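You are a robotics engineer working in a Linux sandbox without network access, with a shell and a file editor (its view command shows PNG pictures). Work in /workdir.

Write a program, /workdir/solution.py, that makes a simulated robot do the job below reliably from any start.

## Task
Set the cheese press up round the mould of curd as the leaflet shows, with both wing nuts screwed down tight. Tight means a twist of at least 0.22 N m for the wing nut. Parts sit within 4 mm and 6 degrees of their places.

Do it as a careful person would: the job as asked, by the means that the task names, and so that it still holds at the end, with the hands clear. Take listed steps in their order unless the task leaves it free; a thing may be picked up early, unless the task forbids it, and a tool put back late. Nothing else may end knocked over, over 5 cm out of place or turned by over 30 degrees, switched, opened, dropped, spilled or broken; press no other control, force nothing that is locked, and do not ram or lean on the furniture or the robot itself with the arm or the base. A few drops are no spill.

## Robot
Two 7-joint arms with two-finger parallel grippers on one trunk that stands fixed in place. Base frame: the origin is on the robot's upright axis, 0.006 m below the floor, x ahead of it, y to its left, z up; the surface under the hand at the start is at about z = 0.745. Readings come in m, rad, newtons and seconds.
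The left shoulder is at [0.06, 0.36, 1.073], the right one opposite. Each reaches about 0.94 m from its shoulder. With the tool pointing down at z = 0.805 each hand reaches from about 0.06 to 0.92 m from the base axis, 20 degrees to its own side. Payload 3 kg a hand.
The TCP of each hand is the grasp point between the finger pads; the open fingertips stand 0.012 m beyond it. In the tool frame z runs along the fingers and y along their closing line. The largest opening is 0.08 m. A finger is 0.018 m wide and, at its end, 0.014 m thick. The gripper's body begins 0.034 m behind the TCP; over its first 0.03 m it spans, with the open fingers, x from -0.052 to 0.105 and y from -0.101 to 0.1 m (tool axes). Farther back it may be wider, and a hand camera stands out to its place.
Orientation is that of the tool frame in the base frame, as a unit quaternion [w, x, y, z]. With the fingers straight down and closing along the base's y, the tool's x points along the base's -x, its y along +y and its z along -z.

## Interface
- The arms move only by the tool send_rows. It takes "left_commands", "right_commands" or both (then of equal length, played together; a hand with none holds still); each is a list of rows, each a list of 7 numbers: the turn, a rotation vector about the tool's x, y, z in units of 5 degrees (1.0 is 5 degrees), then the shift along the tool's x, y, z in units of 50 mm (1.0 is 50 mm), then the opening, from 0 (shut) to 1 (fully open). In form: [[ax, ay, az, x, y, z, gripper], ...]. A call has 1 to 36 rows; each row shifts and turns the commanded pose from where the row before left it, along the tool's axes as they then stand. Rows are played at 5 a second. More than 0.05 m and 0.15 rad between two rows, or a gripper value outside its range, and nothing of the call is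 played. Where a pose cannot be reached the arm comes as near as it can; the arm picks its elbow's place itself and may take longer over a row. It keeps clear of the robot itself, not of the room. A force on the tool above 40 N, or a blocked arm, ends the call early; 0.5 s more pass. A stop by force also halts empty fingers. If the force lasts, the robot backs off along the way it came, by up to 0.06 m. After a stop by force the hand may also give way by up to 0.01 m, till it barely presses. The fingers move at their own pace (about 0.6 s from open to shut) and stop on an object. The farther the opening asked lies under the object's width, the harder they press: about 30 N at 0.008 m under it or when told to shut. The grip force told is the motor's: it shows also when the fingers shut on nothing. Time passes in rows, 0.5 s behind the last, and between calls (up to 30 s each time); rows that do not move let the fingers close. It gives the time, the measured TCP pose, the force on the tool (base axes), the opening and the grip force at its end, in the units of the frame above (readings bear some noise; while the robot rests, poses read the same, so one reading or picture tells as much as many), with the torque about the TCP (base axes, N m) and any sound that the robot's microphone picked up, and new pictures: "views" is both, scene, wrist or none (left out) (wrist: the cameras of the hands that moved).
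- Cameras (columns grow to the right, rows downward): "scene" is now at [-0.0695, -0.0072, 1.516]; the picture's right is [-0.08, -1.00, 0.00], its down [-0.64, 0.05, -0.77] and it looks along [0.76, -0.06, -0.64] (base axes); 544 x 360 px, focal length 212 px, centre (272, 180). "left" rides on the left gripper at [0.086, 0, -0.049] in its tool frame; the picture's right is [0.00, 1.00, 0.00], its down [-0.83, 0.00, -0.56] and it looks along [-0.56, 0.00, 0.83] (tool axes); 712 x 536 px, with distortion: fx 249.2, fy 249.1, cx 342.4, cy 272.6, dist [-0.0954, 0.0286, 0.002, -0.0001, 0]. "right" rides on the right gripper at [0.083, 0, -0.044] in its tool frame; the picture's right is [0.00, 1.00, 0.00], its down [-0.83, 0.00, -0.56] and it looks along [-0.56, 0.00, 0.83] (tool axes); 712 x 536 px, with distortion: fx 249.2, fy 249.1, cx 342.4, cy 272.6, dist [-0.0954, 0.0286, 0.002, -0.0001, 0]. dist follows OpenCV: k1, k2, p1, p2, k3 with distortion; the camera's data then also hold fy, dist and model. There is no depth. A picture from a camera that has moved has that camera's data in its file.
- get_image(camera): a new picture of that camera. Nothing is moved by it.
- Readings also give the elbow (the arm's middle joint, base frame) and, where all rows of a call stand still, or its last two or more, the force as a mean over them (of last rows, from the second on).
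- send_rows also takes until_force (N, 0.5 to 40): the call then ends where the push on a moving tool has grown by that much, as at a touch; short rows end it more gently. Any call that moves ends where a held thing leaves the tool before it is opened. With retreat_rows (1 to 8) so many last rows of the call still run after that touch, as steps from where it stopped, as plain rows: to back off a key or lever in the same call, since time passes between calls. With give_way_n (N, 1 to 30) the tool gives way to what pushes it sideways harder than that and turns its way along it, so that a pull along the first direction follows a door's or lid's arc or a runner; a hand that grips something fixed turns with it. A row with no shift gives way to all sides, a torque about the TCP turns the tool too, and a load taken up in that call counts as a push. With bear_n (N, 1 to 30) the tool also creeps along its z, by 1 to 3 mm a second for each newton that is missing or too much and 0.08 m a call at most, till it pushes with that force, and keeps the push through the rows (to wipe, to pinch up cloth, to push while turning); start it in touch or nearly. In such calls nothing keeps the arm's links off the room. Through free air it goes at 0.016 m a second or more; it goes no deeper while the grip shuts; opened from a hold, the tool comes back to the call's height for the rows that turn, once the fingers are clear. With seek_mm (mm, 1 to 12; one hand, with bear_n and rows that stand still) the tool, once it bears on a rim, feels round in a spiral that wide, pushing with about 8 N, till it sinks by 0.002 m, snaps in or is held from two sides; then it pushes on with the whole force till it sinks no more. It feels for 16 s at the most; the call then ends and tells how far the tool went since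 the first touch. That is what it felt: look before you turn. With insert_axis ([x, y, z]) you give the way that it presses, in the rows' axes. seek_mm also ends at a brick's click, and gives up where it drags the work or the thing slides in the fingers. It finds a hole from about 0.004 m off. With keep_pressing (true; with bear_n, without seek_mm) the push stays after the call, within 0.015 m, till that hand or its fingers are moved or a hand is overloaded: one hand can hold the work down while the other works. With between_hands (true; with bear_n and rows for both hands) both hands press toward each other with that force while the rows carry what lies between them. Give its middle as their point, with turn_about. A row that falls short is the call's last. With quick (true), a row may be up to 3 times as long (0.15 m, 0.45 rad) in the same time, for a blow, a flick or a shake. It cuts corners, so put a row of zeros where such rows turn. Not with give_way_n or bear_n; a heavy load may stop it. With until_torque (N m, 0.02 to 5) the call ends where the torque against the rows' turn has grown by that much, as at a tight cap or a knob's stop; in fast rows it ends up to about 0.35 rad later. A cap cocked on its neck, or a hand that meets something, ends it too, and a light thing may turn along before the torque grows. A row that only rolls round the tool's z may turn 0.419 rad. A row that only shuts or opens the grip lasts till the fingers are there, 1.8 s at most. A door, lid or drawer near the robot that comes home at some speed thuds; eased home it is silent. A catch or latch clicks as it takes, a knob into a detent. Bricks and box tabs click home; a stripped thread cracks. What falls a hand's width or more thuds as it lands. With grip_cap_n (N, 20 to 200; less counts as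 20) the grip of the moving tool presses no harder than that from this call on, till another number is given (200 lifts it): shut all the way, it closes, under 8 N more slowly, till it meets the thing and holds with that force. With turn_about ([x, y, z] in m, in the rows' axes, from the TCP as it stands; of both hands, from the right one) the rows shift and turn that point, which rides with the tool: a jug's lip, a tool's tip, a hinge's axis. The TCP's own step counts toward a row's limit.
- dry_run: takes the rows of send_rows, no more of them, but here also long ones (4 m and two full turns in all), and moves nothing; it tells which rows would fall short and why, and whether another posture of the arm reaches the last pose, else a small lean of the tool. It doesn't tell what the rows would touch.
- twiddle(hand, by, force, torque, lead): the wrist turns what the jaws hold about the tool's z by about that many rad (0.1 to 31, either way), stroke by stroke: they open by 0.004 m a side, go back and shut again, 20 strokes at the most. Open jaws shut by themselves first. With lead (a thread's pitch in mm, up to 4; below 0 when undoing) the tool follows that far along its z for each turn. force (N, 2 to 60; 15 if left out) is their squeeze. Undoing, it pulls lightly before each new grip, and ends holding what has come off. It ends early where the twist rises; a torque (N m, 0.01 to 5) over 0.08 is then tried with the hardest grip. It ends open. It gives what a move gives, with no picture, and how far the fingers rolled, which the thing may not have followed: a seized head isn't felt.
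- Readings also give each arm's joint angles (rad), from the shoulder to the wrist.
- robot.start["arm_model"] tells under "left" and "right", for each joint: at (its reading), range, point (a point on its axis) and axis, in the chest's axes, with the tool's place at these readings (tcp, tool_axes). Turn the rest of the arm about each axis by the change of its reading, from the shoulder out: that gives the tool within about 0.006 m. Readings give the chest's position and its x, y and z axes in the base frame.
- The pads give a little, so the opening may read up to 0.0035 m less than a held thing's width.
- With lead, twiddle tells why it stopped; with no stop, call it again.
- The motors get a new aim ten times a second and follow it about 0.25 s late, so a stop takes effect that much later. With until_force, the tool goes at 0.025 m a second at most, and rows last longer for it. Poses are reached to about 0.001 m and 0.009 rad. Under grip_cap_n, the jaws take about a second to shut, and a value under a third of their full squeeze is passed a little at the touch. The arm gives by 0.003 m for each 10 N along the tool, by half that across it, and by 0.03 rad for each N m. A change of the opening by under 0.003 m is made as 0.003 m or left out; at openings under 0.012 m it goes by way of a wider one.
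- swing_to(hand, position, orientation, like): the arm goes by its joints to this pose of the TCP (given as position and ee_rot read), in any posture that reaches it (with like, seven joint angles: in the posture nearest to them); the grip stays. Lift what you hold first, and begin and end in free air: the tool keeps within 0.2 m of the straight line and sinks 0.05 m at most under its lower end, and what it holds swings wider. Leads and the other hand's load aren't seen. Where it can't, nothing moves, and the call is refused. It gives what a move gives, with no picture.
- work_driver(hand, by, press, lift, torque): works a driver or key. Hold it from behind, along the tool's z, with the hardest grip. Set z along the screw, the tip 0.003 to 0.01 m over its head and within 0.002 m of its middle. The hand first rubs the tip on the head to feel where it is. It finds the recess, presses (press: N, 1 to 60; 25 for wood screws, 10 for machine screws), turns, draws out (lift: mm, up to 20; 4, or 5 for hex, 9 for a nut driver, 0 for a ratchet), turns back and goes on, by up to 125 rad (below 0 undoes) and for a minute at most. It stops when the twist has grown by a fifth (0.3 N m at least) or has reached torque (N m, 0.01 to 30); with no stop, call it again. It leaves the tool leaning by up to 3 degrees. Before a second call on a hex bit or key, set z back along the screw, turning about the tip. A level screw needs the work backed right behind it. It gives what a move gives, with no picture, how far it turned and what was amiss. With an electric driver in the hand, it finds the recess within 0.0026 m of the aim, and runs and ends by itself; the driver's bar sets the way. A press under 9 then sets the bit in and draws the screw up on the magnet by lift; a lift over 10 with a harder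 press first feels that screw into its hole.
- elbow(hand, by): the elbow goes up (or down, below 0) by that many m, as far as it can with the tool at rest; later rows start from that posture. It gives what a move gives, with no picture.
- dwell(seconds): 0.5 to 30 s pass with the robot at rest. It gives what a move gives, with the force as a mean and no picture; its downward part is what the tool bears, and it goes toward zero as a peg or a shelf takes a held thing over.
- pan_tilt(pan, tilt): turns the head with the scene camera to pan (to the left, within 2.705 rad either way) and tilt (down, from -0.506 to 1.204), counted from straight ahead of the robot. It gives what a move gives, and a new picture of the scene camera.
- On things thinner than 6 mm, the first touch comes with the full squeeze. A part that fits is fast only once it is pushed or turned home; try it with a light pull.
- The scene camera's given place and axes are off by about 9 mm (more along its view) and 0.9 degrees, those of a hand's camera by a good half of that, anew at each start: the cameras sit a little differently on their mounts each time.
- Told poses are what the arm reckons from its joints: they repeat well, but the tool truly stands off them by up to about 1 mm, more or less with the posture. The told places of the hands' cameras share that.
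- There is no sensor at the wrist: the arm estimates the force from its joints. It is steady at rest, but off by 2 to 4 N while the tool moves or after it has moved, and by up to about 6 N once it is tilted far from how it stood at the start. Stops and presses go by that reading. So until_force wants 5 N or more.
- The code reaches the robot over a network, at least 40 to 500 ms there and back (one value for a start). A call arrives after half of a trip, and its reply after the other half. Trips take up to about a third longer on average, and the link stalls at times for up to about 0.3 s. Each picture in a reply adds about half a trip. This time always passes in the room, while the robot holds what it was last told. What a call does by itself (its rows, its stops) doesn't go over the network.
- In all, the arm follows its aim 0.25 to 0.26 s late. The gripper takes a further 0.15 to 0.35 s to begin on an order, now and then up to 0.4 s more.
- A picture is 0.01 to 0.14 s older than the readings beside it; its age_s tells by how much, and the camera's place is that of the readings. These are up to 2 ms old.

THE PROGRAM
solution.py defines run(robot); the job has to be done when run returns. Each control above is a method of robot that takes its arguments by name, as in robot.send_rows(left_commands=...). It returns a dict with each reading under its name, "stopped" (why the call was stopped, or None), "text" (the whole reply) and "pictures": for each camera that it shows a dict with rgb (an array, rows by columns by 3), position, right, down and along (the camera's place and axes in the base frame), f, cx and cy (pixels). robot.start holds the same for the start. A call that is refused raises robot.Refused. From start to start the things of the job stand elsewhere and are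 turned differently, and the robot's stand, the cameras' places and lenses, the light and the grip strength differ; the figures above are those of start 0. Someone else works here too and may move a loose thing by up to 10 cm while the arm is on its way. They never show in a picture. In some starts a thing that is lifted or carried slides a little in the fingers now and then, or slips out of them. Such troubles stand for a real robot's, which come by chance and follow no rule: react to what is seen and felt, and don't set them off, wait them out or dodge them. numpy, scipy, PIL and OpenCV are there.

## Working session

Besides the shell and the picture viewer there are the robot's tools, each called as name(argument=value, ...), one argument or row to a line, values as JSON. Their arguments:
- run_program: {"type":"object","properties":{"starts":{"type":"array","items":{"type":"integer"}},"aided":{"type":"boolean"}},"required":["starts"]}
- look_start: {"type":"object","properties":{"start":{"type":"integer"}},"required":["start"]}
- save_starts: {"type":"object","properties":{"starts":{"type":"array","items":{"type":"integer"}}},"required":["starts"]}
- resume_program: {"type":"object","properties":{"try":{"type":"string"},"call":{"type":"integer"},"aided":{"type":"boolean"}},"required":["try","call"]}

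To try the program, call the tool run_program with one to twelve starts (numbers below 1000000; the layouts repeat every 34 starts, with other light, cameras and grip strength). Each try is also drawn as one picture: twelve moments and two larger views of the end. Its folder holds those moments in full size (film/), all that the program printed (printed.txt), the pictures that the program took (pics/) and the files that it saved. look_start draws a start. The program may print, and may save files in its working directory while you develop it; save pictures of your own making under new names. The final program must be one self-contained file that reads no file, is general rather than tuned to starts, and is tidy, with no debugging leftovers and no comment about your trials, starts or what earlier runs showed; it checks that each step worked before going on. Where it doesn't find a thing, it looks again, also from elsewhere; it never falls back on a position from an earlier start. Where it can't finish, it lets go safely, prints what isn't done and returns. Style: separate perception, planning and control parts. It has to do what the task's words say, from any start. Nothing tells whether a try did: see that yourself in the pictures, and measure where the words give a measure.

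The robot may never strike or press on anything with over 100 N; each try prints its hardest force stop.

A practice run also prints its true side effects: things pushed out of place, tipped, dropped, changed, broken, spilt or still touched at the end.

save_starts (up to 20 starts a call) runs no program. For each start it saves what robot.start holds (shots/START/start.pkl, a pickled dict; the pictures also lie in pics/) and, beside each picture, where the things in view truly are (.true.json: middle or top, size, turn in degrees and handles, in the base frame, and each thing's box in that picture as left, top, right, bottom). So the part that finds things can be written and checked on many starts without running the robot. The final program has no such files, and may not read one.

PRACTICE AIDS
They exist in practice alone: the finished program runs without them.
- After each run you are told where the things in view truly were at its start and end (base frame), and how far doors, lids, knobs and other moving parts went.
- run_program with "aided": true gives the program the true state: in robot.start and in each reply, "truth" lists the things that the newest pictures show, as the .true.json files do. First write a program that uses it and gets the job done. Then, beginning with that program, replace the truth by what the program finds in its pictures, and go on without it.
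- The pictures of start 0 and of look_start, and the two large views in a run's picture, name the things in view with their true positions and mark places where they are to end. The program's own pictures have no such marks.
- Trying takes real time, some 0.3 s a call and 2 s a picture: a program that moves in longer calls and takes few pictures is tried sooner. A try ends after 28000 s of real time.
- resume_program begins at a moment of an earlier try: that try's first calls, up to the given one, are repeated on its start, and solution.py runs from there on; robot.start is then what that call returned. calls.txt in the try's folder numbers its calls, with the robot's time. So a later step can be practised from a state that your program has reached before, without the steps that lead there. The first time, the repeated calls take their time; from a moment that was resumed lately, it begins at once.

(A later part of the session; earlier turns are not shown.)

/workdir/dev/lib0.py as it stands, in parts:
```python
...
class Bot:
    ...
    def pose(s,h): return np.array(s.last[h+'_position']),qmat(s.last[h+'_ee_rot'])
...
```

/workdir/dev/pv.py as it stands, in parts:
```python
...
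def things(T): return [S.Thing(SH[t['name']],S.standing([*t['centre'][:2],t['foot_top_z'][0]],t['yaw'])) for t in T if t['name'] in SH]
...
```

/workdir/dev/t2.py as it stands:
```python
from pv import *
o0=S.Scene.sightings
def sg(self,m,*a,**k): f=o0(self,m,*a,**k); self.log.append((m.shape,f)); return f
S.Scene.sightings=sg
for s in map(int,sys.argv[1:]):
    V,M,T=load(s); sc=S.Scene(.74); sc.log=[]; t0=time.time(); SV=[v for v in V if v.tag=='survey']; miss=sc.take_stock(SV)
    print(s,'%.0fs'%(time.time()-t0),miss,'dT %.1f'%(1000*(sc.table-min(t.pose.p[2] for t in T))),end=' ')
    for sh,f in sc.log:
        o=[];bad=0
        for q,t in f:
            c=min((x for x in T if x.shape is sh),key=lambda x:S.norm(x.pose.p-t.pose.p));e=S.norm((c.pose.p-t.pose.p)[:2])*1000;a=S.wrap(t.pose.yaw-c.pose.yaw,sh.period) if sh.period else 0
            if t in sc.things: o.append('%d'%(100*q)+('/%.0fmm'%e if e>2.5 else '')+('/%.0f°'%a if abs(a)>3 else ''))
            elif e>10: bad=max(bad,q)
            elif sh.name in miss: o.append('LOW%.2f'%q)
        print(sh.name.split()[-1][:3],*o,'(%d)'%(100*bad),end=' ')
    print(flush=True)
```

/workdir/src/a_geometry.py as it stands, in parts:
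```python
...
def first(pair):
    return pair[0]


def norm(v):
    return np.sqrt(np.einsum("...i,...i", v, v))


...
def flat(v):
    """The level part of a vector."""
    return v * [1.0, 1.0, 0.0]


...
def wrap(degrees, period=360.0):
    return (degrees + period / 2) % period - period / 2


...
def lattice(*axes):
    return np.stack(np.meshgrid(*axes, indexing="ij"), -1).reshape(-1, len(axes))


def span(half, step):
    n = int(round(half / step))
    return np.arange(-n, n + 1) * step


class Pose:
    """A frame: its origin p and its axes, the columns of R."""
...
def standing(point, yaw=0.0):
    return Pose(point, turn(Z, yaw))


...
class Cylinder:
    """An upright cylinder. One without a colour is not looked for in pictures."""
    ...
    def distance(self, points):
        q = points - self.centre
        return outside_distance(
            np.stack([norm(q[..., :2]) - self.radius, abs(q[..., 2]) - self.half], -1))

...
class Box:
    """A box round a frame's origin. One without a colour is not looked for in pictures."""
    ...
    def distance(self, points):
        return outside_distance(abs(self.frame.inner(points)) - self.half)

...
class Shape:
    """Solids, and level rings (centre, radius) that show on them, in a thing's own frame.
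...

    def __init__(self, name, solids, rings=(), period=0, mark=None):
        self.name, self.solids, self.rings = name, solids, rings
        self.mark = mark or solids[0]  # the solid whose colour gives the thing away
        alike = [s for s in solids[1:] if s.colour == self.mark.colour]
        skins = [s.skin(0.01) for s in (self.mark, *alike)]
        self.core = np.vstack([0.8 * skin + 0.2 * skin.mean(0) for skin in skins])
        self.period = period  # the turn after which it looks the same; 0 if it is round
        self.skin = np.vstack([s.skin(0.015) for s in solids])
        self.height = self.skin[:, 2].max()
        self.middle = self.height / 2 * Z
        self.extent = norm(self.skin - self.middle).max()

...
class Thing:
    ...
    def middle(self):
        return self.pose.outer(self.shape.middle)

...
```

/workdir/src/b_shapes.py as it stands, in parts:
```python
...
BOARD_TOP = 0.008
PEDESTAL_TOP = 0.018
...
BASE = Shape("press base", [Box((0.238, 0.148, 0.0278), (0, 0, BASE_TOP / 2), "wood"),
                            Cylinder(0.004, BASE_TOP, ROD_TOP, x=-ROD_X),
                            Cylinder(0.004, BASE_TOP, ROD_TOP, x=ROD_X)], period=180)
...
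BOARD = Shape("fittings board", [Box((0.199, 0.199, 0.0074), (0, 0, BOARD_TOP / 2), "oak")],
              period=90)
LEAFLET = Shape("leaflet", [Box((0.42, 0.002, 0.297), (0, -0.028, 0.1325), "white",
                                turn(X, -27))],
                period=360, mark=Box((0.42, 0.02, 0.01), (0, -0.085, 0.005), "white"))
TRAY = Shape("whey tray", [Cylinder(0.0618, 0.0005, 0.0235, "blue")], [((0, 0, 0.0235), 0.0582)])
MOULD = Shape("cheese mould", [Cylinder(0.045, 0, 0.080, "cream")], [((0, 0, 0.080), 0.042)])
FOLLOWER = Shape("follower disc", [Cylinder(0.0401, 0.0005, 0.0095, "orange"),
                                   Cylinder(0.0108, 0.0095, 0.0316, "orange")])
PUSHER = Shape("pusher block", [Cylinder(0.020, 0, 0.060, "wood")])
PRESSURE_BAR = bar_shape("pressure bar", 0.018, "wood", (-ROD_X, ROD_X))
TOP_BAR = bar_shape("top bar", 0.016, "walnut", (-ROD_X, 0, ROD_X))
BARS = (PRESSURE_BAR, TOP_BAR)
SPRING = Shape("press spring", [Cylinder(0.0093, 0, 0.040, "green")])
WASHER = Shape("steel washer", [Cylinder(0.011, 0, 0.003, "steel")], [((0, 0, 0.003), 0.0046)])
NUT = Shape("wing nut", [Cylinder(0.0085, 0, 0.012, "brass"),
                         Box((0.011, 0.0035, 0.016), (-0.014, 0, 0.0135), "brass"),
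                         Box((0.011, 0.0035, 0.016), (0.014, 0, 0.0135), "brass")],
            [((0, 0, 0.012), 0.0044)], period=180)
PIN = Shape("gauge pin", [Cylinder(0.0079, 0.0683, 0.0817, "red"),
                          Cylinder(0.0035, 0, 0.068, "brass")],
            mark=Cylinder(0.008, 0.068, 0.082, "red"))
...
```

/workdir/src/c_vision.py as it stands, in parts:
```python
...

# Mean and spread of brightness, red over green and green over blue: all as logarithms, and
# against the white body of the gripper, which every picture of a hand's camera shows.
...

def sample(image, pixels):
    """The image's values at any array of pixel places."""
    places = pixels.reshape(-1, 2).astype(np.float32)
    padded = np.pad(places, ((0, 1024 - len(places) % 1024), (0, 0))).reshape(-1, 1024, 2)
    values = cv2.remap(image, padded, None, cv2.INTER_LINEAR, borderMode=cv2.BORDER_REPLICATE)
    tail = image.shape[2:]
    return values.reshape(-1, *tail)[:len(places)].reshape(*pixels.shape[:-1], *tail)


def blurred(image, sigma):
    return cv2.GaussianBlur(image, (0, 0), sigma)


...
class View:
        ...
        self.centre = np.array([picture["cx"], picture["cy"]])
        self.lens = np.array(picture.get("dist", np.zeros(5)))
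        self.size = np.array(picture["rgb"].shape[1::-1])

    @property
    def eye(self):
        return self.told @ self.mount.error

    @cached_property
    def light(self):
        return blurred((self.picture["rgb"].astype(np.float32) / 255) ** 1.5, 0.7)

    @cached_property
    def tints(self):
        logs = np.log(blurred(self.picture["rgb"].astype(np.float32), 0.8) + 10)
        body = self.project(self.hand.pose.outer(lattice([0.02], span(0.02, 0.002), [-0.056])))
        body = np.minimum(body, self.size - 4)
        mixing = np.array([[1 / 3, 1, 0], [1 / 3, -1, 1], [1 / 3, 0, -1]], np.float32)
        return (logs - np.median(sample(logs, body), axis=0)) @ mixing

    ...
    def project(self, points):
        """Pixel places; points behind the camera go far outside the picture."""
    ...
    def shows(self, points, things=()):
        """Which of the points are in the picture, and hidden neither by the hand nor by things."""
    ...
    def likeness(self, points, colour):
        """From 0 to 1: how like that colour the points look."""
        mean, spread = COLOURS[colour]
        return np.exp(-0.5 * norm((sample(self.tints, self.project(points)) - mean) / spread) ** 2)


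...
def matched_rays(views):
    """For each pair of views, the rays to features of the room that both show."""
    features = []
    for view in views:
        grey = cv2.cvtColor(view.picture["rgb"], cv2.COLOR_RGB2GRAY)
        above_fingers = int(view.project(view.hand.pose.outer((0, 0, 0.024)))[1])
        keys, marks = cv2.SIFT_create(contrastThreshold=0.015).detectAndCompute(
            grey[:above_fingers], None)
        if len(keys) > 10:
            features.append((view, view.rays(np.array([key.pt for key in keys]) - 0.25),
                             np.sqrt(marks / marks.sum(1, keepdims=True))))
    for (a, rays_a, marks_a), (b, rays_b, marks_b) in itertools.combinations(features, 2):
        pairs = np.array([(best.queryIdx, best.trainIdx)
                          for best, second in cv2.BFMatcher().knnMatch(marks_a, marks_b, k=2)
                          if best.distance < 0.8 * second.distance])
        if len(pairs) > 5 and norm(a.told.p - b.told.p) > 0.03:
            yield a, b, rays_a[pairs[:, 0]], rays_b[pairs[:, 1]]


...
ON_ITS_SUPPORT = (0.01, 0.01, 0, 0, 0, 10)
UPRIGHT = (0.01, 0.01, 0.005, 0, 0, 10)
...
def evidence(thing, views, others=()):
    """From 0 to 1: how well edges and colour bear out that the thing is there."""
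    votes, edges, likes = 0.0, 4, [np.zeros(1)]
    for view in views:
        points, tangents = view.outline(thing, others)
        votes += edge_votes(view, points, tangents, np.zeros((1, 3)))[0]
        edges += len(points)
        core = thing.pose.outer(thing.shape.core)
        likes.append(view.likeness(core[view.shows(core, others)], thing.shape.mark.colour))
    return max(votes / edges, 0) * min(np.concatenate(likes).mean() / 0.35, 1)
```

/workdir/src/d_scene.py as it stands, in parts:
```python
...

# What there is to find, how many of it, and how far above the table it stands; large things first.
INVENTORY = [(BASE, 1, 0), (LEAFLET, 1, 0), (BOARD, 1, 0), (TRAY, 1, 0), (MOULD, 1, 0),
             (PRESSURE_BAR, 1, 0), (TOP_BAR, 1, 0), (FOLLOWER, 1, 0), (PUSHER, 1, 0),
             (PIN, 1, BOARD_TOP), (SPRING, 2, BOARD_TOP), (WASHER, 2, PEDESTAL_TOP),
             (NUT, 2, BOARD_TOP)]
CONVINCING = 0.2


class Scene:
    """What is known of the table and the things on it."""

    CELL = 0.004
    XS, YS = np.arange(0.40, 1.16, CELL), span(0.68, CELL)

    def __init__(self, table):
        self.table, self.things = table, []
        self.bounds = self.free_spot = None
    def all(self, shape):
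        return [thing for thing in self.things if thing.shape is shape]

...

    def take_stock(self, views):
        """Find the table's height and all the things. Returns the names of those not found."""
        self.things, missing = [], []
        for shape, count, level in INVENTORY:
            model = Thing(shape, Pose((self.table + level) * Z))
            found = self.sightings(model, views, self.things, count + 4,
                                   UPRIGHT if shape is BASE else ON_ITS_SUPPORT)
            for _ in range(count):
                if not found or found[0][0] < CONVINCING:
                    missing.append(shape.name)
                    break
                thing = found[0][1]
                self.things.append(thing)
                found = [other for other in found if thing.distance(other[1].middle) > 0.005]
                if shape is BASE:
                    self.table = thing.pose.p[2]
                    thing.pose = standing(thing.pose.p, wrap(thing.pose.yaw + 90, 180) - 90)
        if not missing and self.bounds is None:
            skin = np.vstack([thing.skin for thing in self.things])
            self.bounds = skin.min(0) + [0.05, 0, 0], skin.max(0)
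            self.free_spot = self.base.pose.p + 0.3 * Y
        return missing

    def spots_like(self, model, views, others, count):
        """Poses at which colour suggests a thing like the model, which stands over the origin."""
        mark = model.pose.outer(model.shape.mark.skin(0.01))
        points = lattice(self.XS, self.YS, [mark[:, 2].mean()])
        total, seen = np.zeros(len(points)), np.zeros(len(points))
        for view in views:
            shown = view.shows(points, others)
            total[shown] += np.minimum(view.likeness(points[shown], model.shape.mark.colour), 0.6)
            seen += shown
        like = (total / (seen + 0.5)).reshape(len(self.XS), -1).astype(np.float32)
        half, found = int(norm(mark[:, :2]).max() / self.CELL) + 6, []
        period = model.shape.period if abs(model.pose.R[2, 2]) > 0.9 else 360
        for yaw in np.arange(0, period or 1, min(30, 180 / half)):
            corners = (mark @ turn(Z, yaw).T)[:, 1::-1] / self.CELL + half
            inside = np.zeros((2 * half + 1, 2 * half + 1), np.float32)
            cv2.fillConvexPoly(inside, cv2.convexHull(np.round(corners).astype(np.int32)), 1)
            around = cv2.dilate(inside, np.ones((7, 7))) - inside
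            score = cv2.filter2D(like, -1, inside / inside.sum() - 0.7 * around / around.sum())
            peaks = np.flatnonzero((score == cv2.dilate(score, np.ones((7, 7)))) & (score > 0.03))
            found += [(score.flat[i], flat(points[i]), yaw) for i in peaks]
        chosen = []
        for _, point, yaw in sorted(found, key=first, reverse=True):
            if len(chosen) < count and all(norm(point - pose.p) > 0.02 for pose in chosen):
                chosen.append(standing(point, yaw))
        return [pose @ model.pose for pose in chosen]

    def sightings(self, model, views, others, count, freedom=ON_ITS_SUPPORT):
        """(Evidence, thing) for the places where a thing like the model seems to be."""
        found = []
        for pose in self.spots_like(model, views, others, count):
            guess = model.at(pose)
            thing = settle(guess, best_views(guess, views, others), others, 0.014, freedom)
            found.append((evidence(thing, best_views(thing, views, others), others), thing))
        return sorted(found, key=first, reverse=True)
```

View /tmp/m.png

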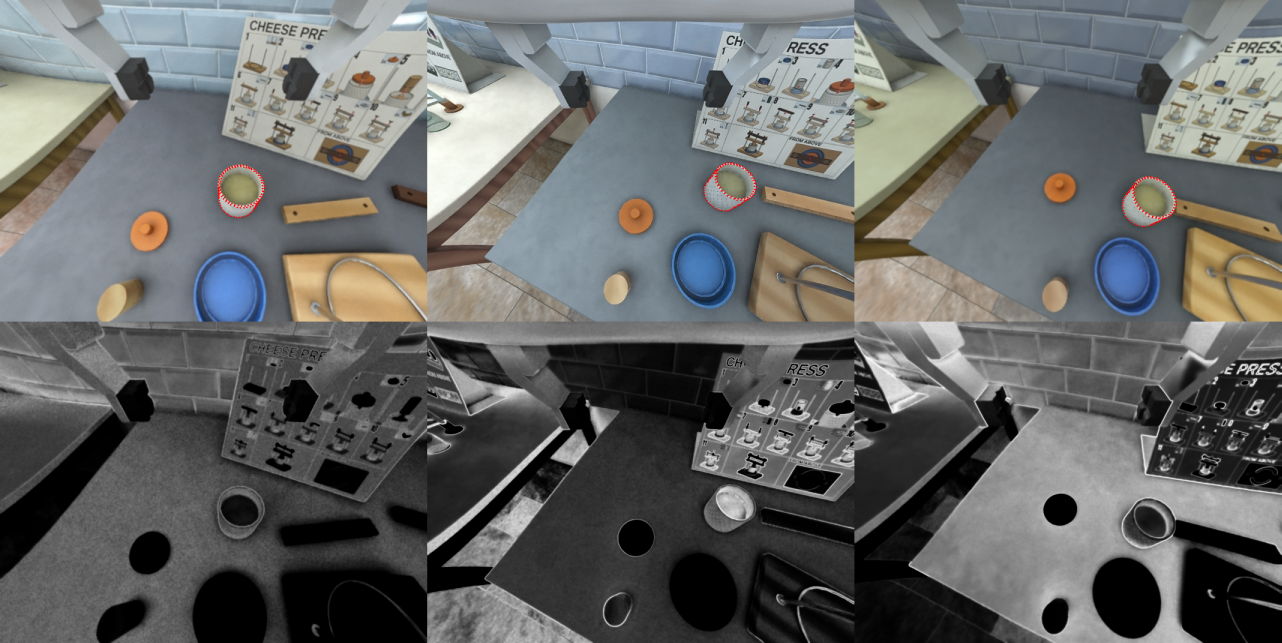

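```bash
cd /workdir && python - <<'E'
p='/workdir/src/c_vision.py'; s=open(p).read()
i=s.index('# Mean and spread'); j=s.index('def sample')
s=s[:i]+'''ROUGH_TABLE = 0.74  # the table's height, to within some 0.015

# Mean and spread of brightness, of red over green and of green over blue: all as logarithms,
# and against the grey table top in the same picture.
COLOURS = {
    "table": ((-0.05, 0.0, 0.0), (0.22, 0.04, 0.045)),
    "wood": ((0.20, 0.24, 0.35), (0.50, 0.12, 0.17)),
    "oak": ((-0.05, 0.31, 0.53), (0.45, 0.12, 0.20)),
    "walnut": ((-0.56, 0.31, 0.24), (0.35, 0.14, 0.13)),
    "white": ((0.52, 0.06, 0.08), (0.30, 0.07, 0.09)),
    "cream": ((0.33, 0.05, 0.16), (0.35, 0.08, 0.16)),
    "blue": ((0.0, -0.30, -0.37), (0.60, 0.16, 0.16)),
    "orange": ((0.08, 0.55, 0.60), (0.50, 0.17, 0.40)),
    "green": ((-0.50, -0.58, 0.46), (0.70, 0.35, 0.22)),
    "steel": ((0.25, 0.05, 0.05), (0.55, 0.09, 0.14)),
    "brass": ((-0.35, 0.27, 0.98), (0.70, 0.16, 0.24)),
    "red": ((-0.28, 0.94, 0.16), (0.45, 0.32, 0.25)),
}


'''+s[j:]
i=s.index('        logs = np.log(blurred(self.picture'); j=s.index('    @cached_property\n    def grain')
s=s[:i]+'''        """The picture in the terms of COLOURS. The table is the commonest colour at its level."""
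        mixing = np.array([[1 / 3, 1, 0], [1 / 3, -1, 1], [1 / 3, 0, -1]], np.float32)
        tints = np.log(blurred(self.picture["rgb"].astype(np.float32), 0.8) + 10) @ mixing
        points = lattice(0.78 + span(0.24, 0.025), span(0.55, 0.025), [ROUGH_TABLE])
        seen = sample(tints, self.project(points[self.shows(points)]))
        company = (norm((seen[:, None] - seen) / COLOURS["table"][1]) < 1)
        return tints - np.median(seen[company[company.sum(1).argmax()]], axis=0)

'''+s[j:]
s=s.replace('''        mean, spread = COLOURS[colour]
        return np.exp(-0.5 * norm((sample(self.tints, self.project(points)) - mean) / spread) ** 2)
''','''        tints = sample(self.tints, self.project(points))
        like, bare = (np.exp(-0.5 * norm((tints - mean) / spread) ** 2)
                      for mean, spread in (COLOURS[colour], COLOURS["table"]))
        return like if colour == "steel" else like * (1 - bare)
''')
s=s.replace('''    """From 0 to 1: how well edges and colour bear out that the thing is there."""''','''    """How well edges and colour bear out that the thing is there: about 1 if it is."""''')
s=s.replace("return max(votes / edges, 0) * min(np.concatenate(likes).mean() / 0.35, 1)","return max(votes / edges, 0) * min(np.concatenate(likes).mean() / 0.3, 1) / thing.shape.crispness")
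open(p,'w').write(s)
p='/workdir/src/a_geometry.py'; s=open(p).read()
s=s.replace("period=0, mark=None):","period=0, mark=None, crispness=0.8):")
s=s.replace("        self.mark = mark or","        self.crispness = crispness  # the share of its outline that shows as edges in a picture\n        self.mark = mark or")
open(p,'w').write(s)
p='/workdir/src/b_shapes.py'; s=open(p).read()
s=s.replace('0.040, "green")])','0.040, "green")], crispness=0.55)').replace('0.0044)], period=180)','0.0044)], period=180, crispness=0.45)')
s=s.replace('''"brass")],
            mark=Cylinder(0.008, 0.068, 0.082, "red"))''','''"brass")], crispness=0.6)
STANDS = {PIN: Shape("socket", [Cylinder(0.010, 0, 0.026)]),
          SPRING: Shape("peg", [Cylinder(0.004, 0, 0.026)]),
          WASHER: Shape("pedestal", [Cylinder(0.007, -0.010, -0.001), Cylinder(0.002, 0, 0.005)])}''')
s=s.replace('Box((0.011, 0.0035, 0.016), (-0.014, 0, 0.0135)','Box((0.011, 0.0034, 0.015), (-0.0135, 0, 0.013)').replace('Box((0.011, 0.0035, 0.016), (0.014, 0, 0.0135)','Box((0.011, 0.0034, 0.015), (0.0135, 0, 0.013)')
open(p,'w').write(s)
p='/workdir/src/d_scene.py'; s=open(p).read()
i=s.index('# What there is to find'); j=s.index('class Scene')
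s=s[:i]+'''# What there is to find, how many of it, and how far above the table it stands; large things first.
LARGE_THINGS = [(shape, 1, 0.0) for shape in
                (BASE, LEAFLET, BOARD, TRAY, MOULD, PRESSURE_BAR, TOP_BAR, FOLLOWER, PUSHER)]
FITTINGS = [(PIN, 1, BOARD_TOP), (SPRING, 2, BOARD_TOP), (WASHER, 2, PEDESTAL_TOP),
            (NUT, 2, BOARD_TOP)]
CONVINCING = 0.55


'''+s[j:]
i=s.index('    def take_stock'); j=s.index('    def spots_like')
s=s[:i]+'''    def take_stock(self, inventory, views, holder=None):
        """Find what is still missing of an inventory; on the holder, if one is given.

        The base tells the table's height. Returns the names of what is not found.
        """
        for shape, count, level in inventory:
            if len(self.all(shape)) == count:
                continue
            model = Thing(shape, Pose((self.table + level) * Z))
            freedom = UPRIGHT if shape is BASE else ON_ITS_SUPPORT
            for sureness, thing in self.sightings(model, views, self.things, freedom, holder):
                apart = all(other.distance(thing.middle) > 0.002 for other in self.things)
                if sureness > CONVINCING and apart and len(self.all(shape)) < count:
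                    self.add(thing)
        return [shape.name for shape, count, _ in inventory if len(self.all(shape)) < count]

    def add(self, thing):
        self.things.append(thing)
        if thing.shape is BASE:
            thing.pose = standing(thing.pose.p, wrap(thing.pose.yaw + 90, 180) - 90)
            self.table, self.free_spot = thing.pose.p[2], thing.pose.p + 0.3 * Y
        if thing.shape in STANDS:
            self.things.append(Thing(STANDS[thing.shape], thing.pose))
        skin = np.vstack([other.skin for other in self.things])
        self.bounds = skin.min(0) + 0.05 * X, skin.max(0)

'''+s[j:]
s=s.replace("def spots_like(self, model, views, others, count):","def spots_like(self, model, views, others, holder, count=6):")
s=s.replace("def sightings(self, model, views, others, count, freedom=ON_ITS_SUPPORT):","def sightings(self, model, views, others, freedom=ON_ITS_SUPPORT, holder=None):").replace("self.spots_like(model, views, others, count)","self.spots_like(model, views, others, holder)")
s=s.replace('''        for view in views:
            shown = view.shows(points, others)
''','''        wanted = np.flatnonzero(holder.distance(flat(points) + holder.middle[2] * Z) < 0.01
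                                if holder else points[:, 0])
        for view in views:
            shown = wanted[view.shows(points[wanted], others)]
''').replace("seen += shown","seen[shown] += 1")
open(p,'w').write(s)
p='/workdir/dev/t2.py'; s=open(p).read()
s=s.replace("miss=sc.take_stock(SV)","miss=sc.take_stock(S.LARGE_THINGS,SV)+sc.take_stock(S.FITTINGS,[V[11]]+V[18:],sc.all(S.BOARD)[0])")
open(p,'w').write(s)
E
cd dev && (python t2.py 0 1 2 3 4 5 >/tmp/o1 & sleep 1; python t2.py 6 7 8 9 10 11 >/tmp/o2; wait; cat /tmp/o1 /tmp/o2)
```

```text
0 11s [] dT 1.5 bas 112 (41) lea 109 (56) boa 103 (57) tra 106 (2) mou 104 (36) bar 101 (39) bar 95 (34) dis 98 (24) blo 102 (25) pin 66 (1) spr 129 129 (0) was 102 101 (12) nut 104 99 (13) 
1 10s [] dT 0.8 bas 109 (53) lea 94/3mm (54) boa 95 (53) tra 105 (0) mou 99 (9) bar 101 (26) bar 103 (31) dis 94 (17) blo 90 (25) pin 70 (0) spr 129 120 (0) was 100 96 (17) nut 110 92 (6) 
2 10s [] dT 1.3 bas 110 (51) lea 105 (57) boa 98 (51) tra 105 (33) mou 92/5mm (26) bar 101 (65) bar 96 (61) dis 95 (21) blo 95 (20) pin 68 (3) spr 124 117 (0) was 101 100 (8) nut 103 84 (7) 
3 10s ['gauge pin'] dT 0.7 bas 112 (40) lea 100 (54) boa 104 (16) tra 103 (33) mou 107 (6) bar 102 (82) bar 98 (32) dis 92 (27) blo 99 (19) pin LOW0.50 (0) spr 129 125 (0) was 100 98 (11) nut 101 100 (16) 
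4 10s ['pusher block'] dT 1.6 bas 111 (41) lea 108/3mm (68) boa 102 (38) tra 108 (0) mou 104 (13) bar 106 (97) bar 99 (31) dis 92 (23) blo (22) pin 60 (0) spr 123 117 (0) was 98 97 (6) nut 106 98 (24) 
5 11s ['gauge pin'] dT 2.2 bas 109 (50) lea 100/3mm (44) boa 98 (41) tra 106 (29) mou 105 (24) bar 99 (73) bar 94 (31) dis 93 (17) blo 89 (14) pin LOW0.55 (1) spr 123 118 (0) was 95 91 (9) nut 101 91 (19) 
6 11s [] dT 2.1 bas 103 (30) lea 108/3mm (53) boa 102 (57) tra 106 (24) mou 101 (24) bar 103 (59) bar 97 (54) dis 92 (18) blo 88 (33) pin 59 (4) spr 122 121 (0) was 100 99 (7) nut 92 83 (35) 
7 10s [] dT 1.3 bas 101 (36) lea 97 (38) boa 95 (12) tra 108 (25) mou 100 (17) bar 100 (41) bar 99 (64) dis 95 (24) blo 96 (9) pin 66 (2) spr 129 127 (0) was 103 100 (20) nut 113 102 (7) 
8 10s [] dT 0.4 bas 109 (38) lea 112/4mm (67) boa 104 (56) tra 108 (30) mou 103 (26) bar 102 (24) bar 95 (30) dis 93 (21) blo 96 (31) pin 60 (1) spr 125 124 (0) was 103 103 (12) nut 105 105 (28) 
9 10s [] dT 1.0 bas 106 (38) lea 102 (56) boa 104 (55) tra 102 (0) mou 103 (19) bar 99 (43) bar 104 (31) dis 91 (22) blo 88 (18) pin 70 (4) spr 134 129 (0) was 103 99 (15) nut 118 104 (11) 
10 10s [] dT 0.8 bas 105 (53) lea 106/3mm (56) boa 97 (42) tra 103 (0) mou 102 (12) bar 102 (36) bar 101 (58) dis 92 (12) blo 89 (28) pin 68 (1) spr 125 121 (0) was 100 100 (5) nut 108 105 (7) 
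11 10s ['pusher block'] dT 0.1 bas 108 (17) lea 103/3mm (56) boa 101 (52) tra 109 (35) mou 96 (19) bar 98 (42) bar 102 (39) dis 93 (24) blo (16) pin 63 (1) spr 131 127 (0) was 103 102 (8) nut 110 108 (22) 
```

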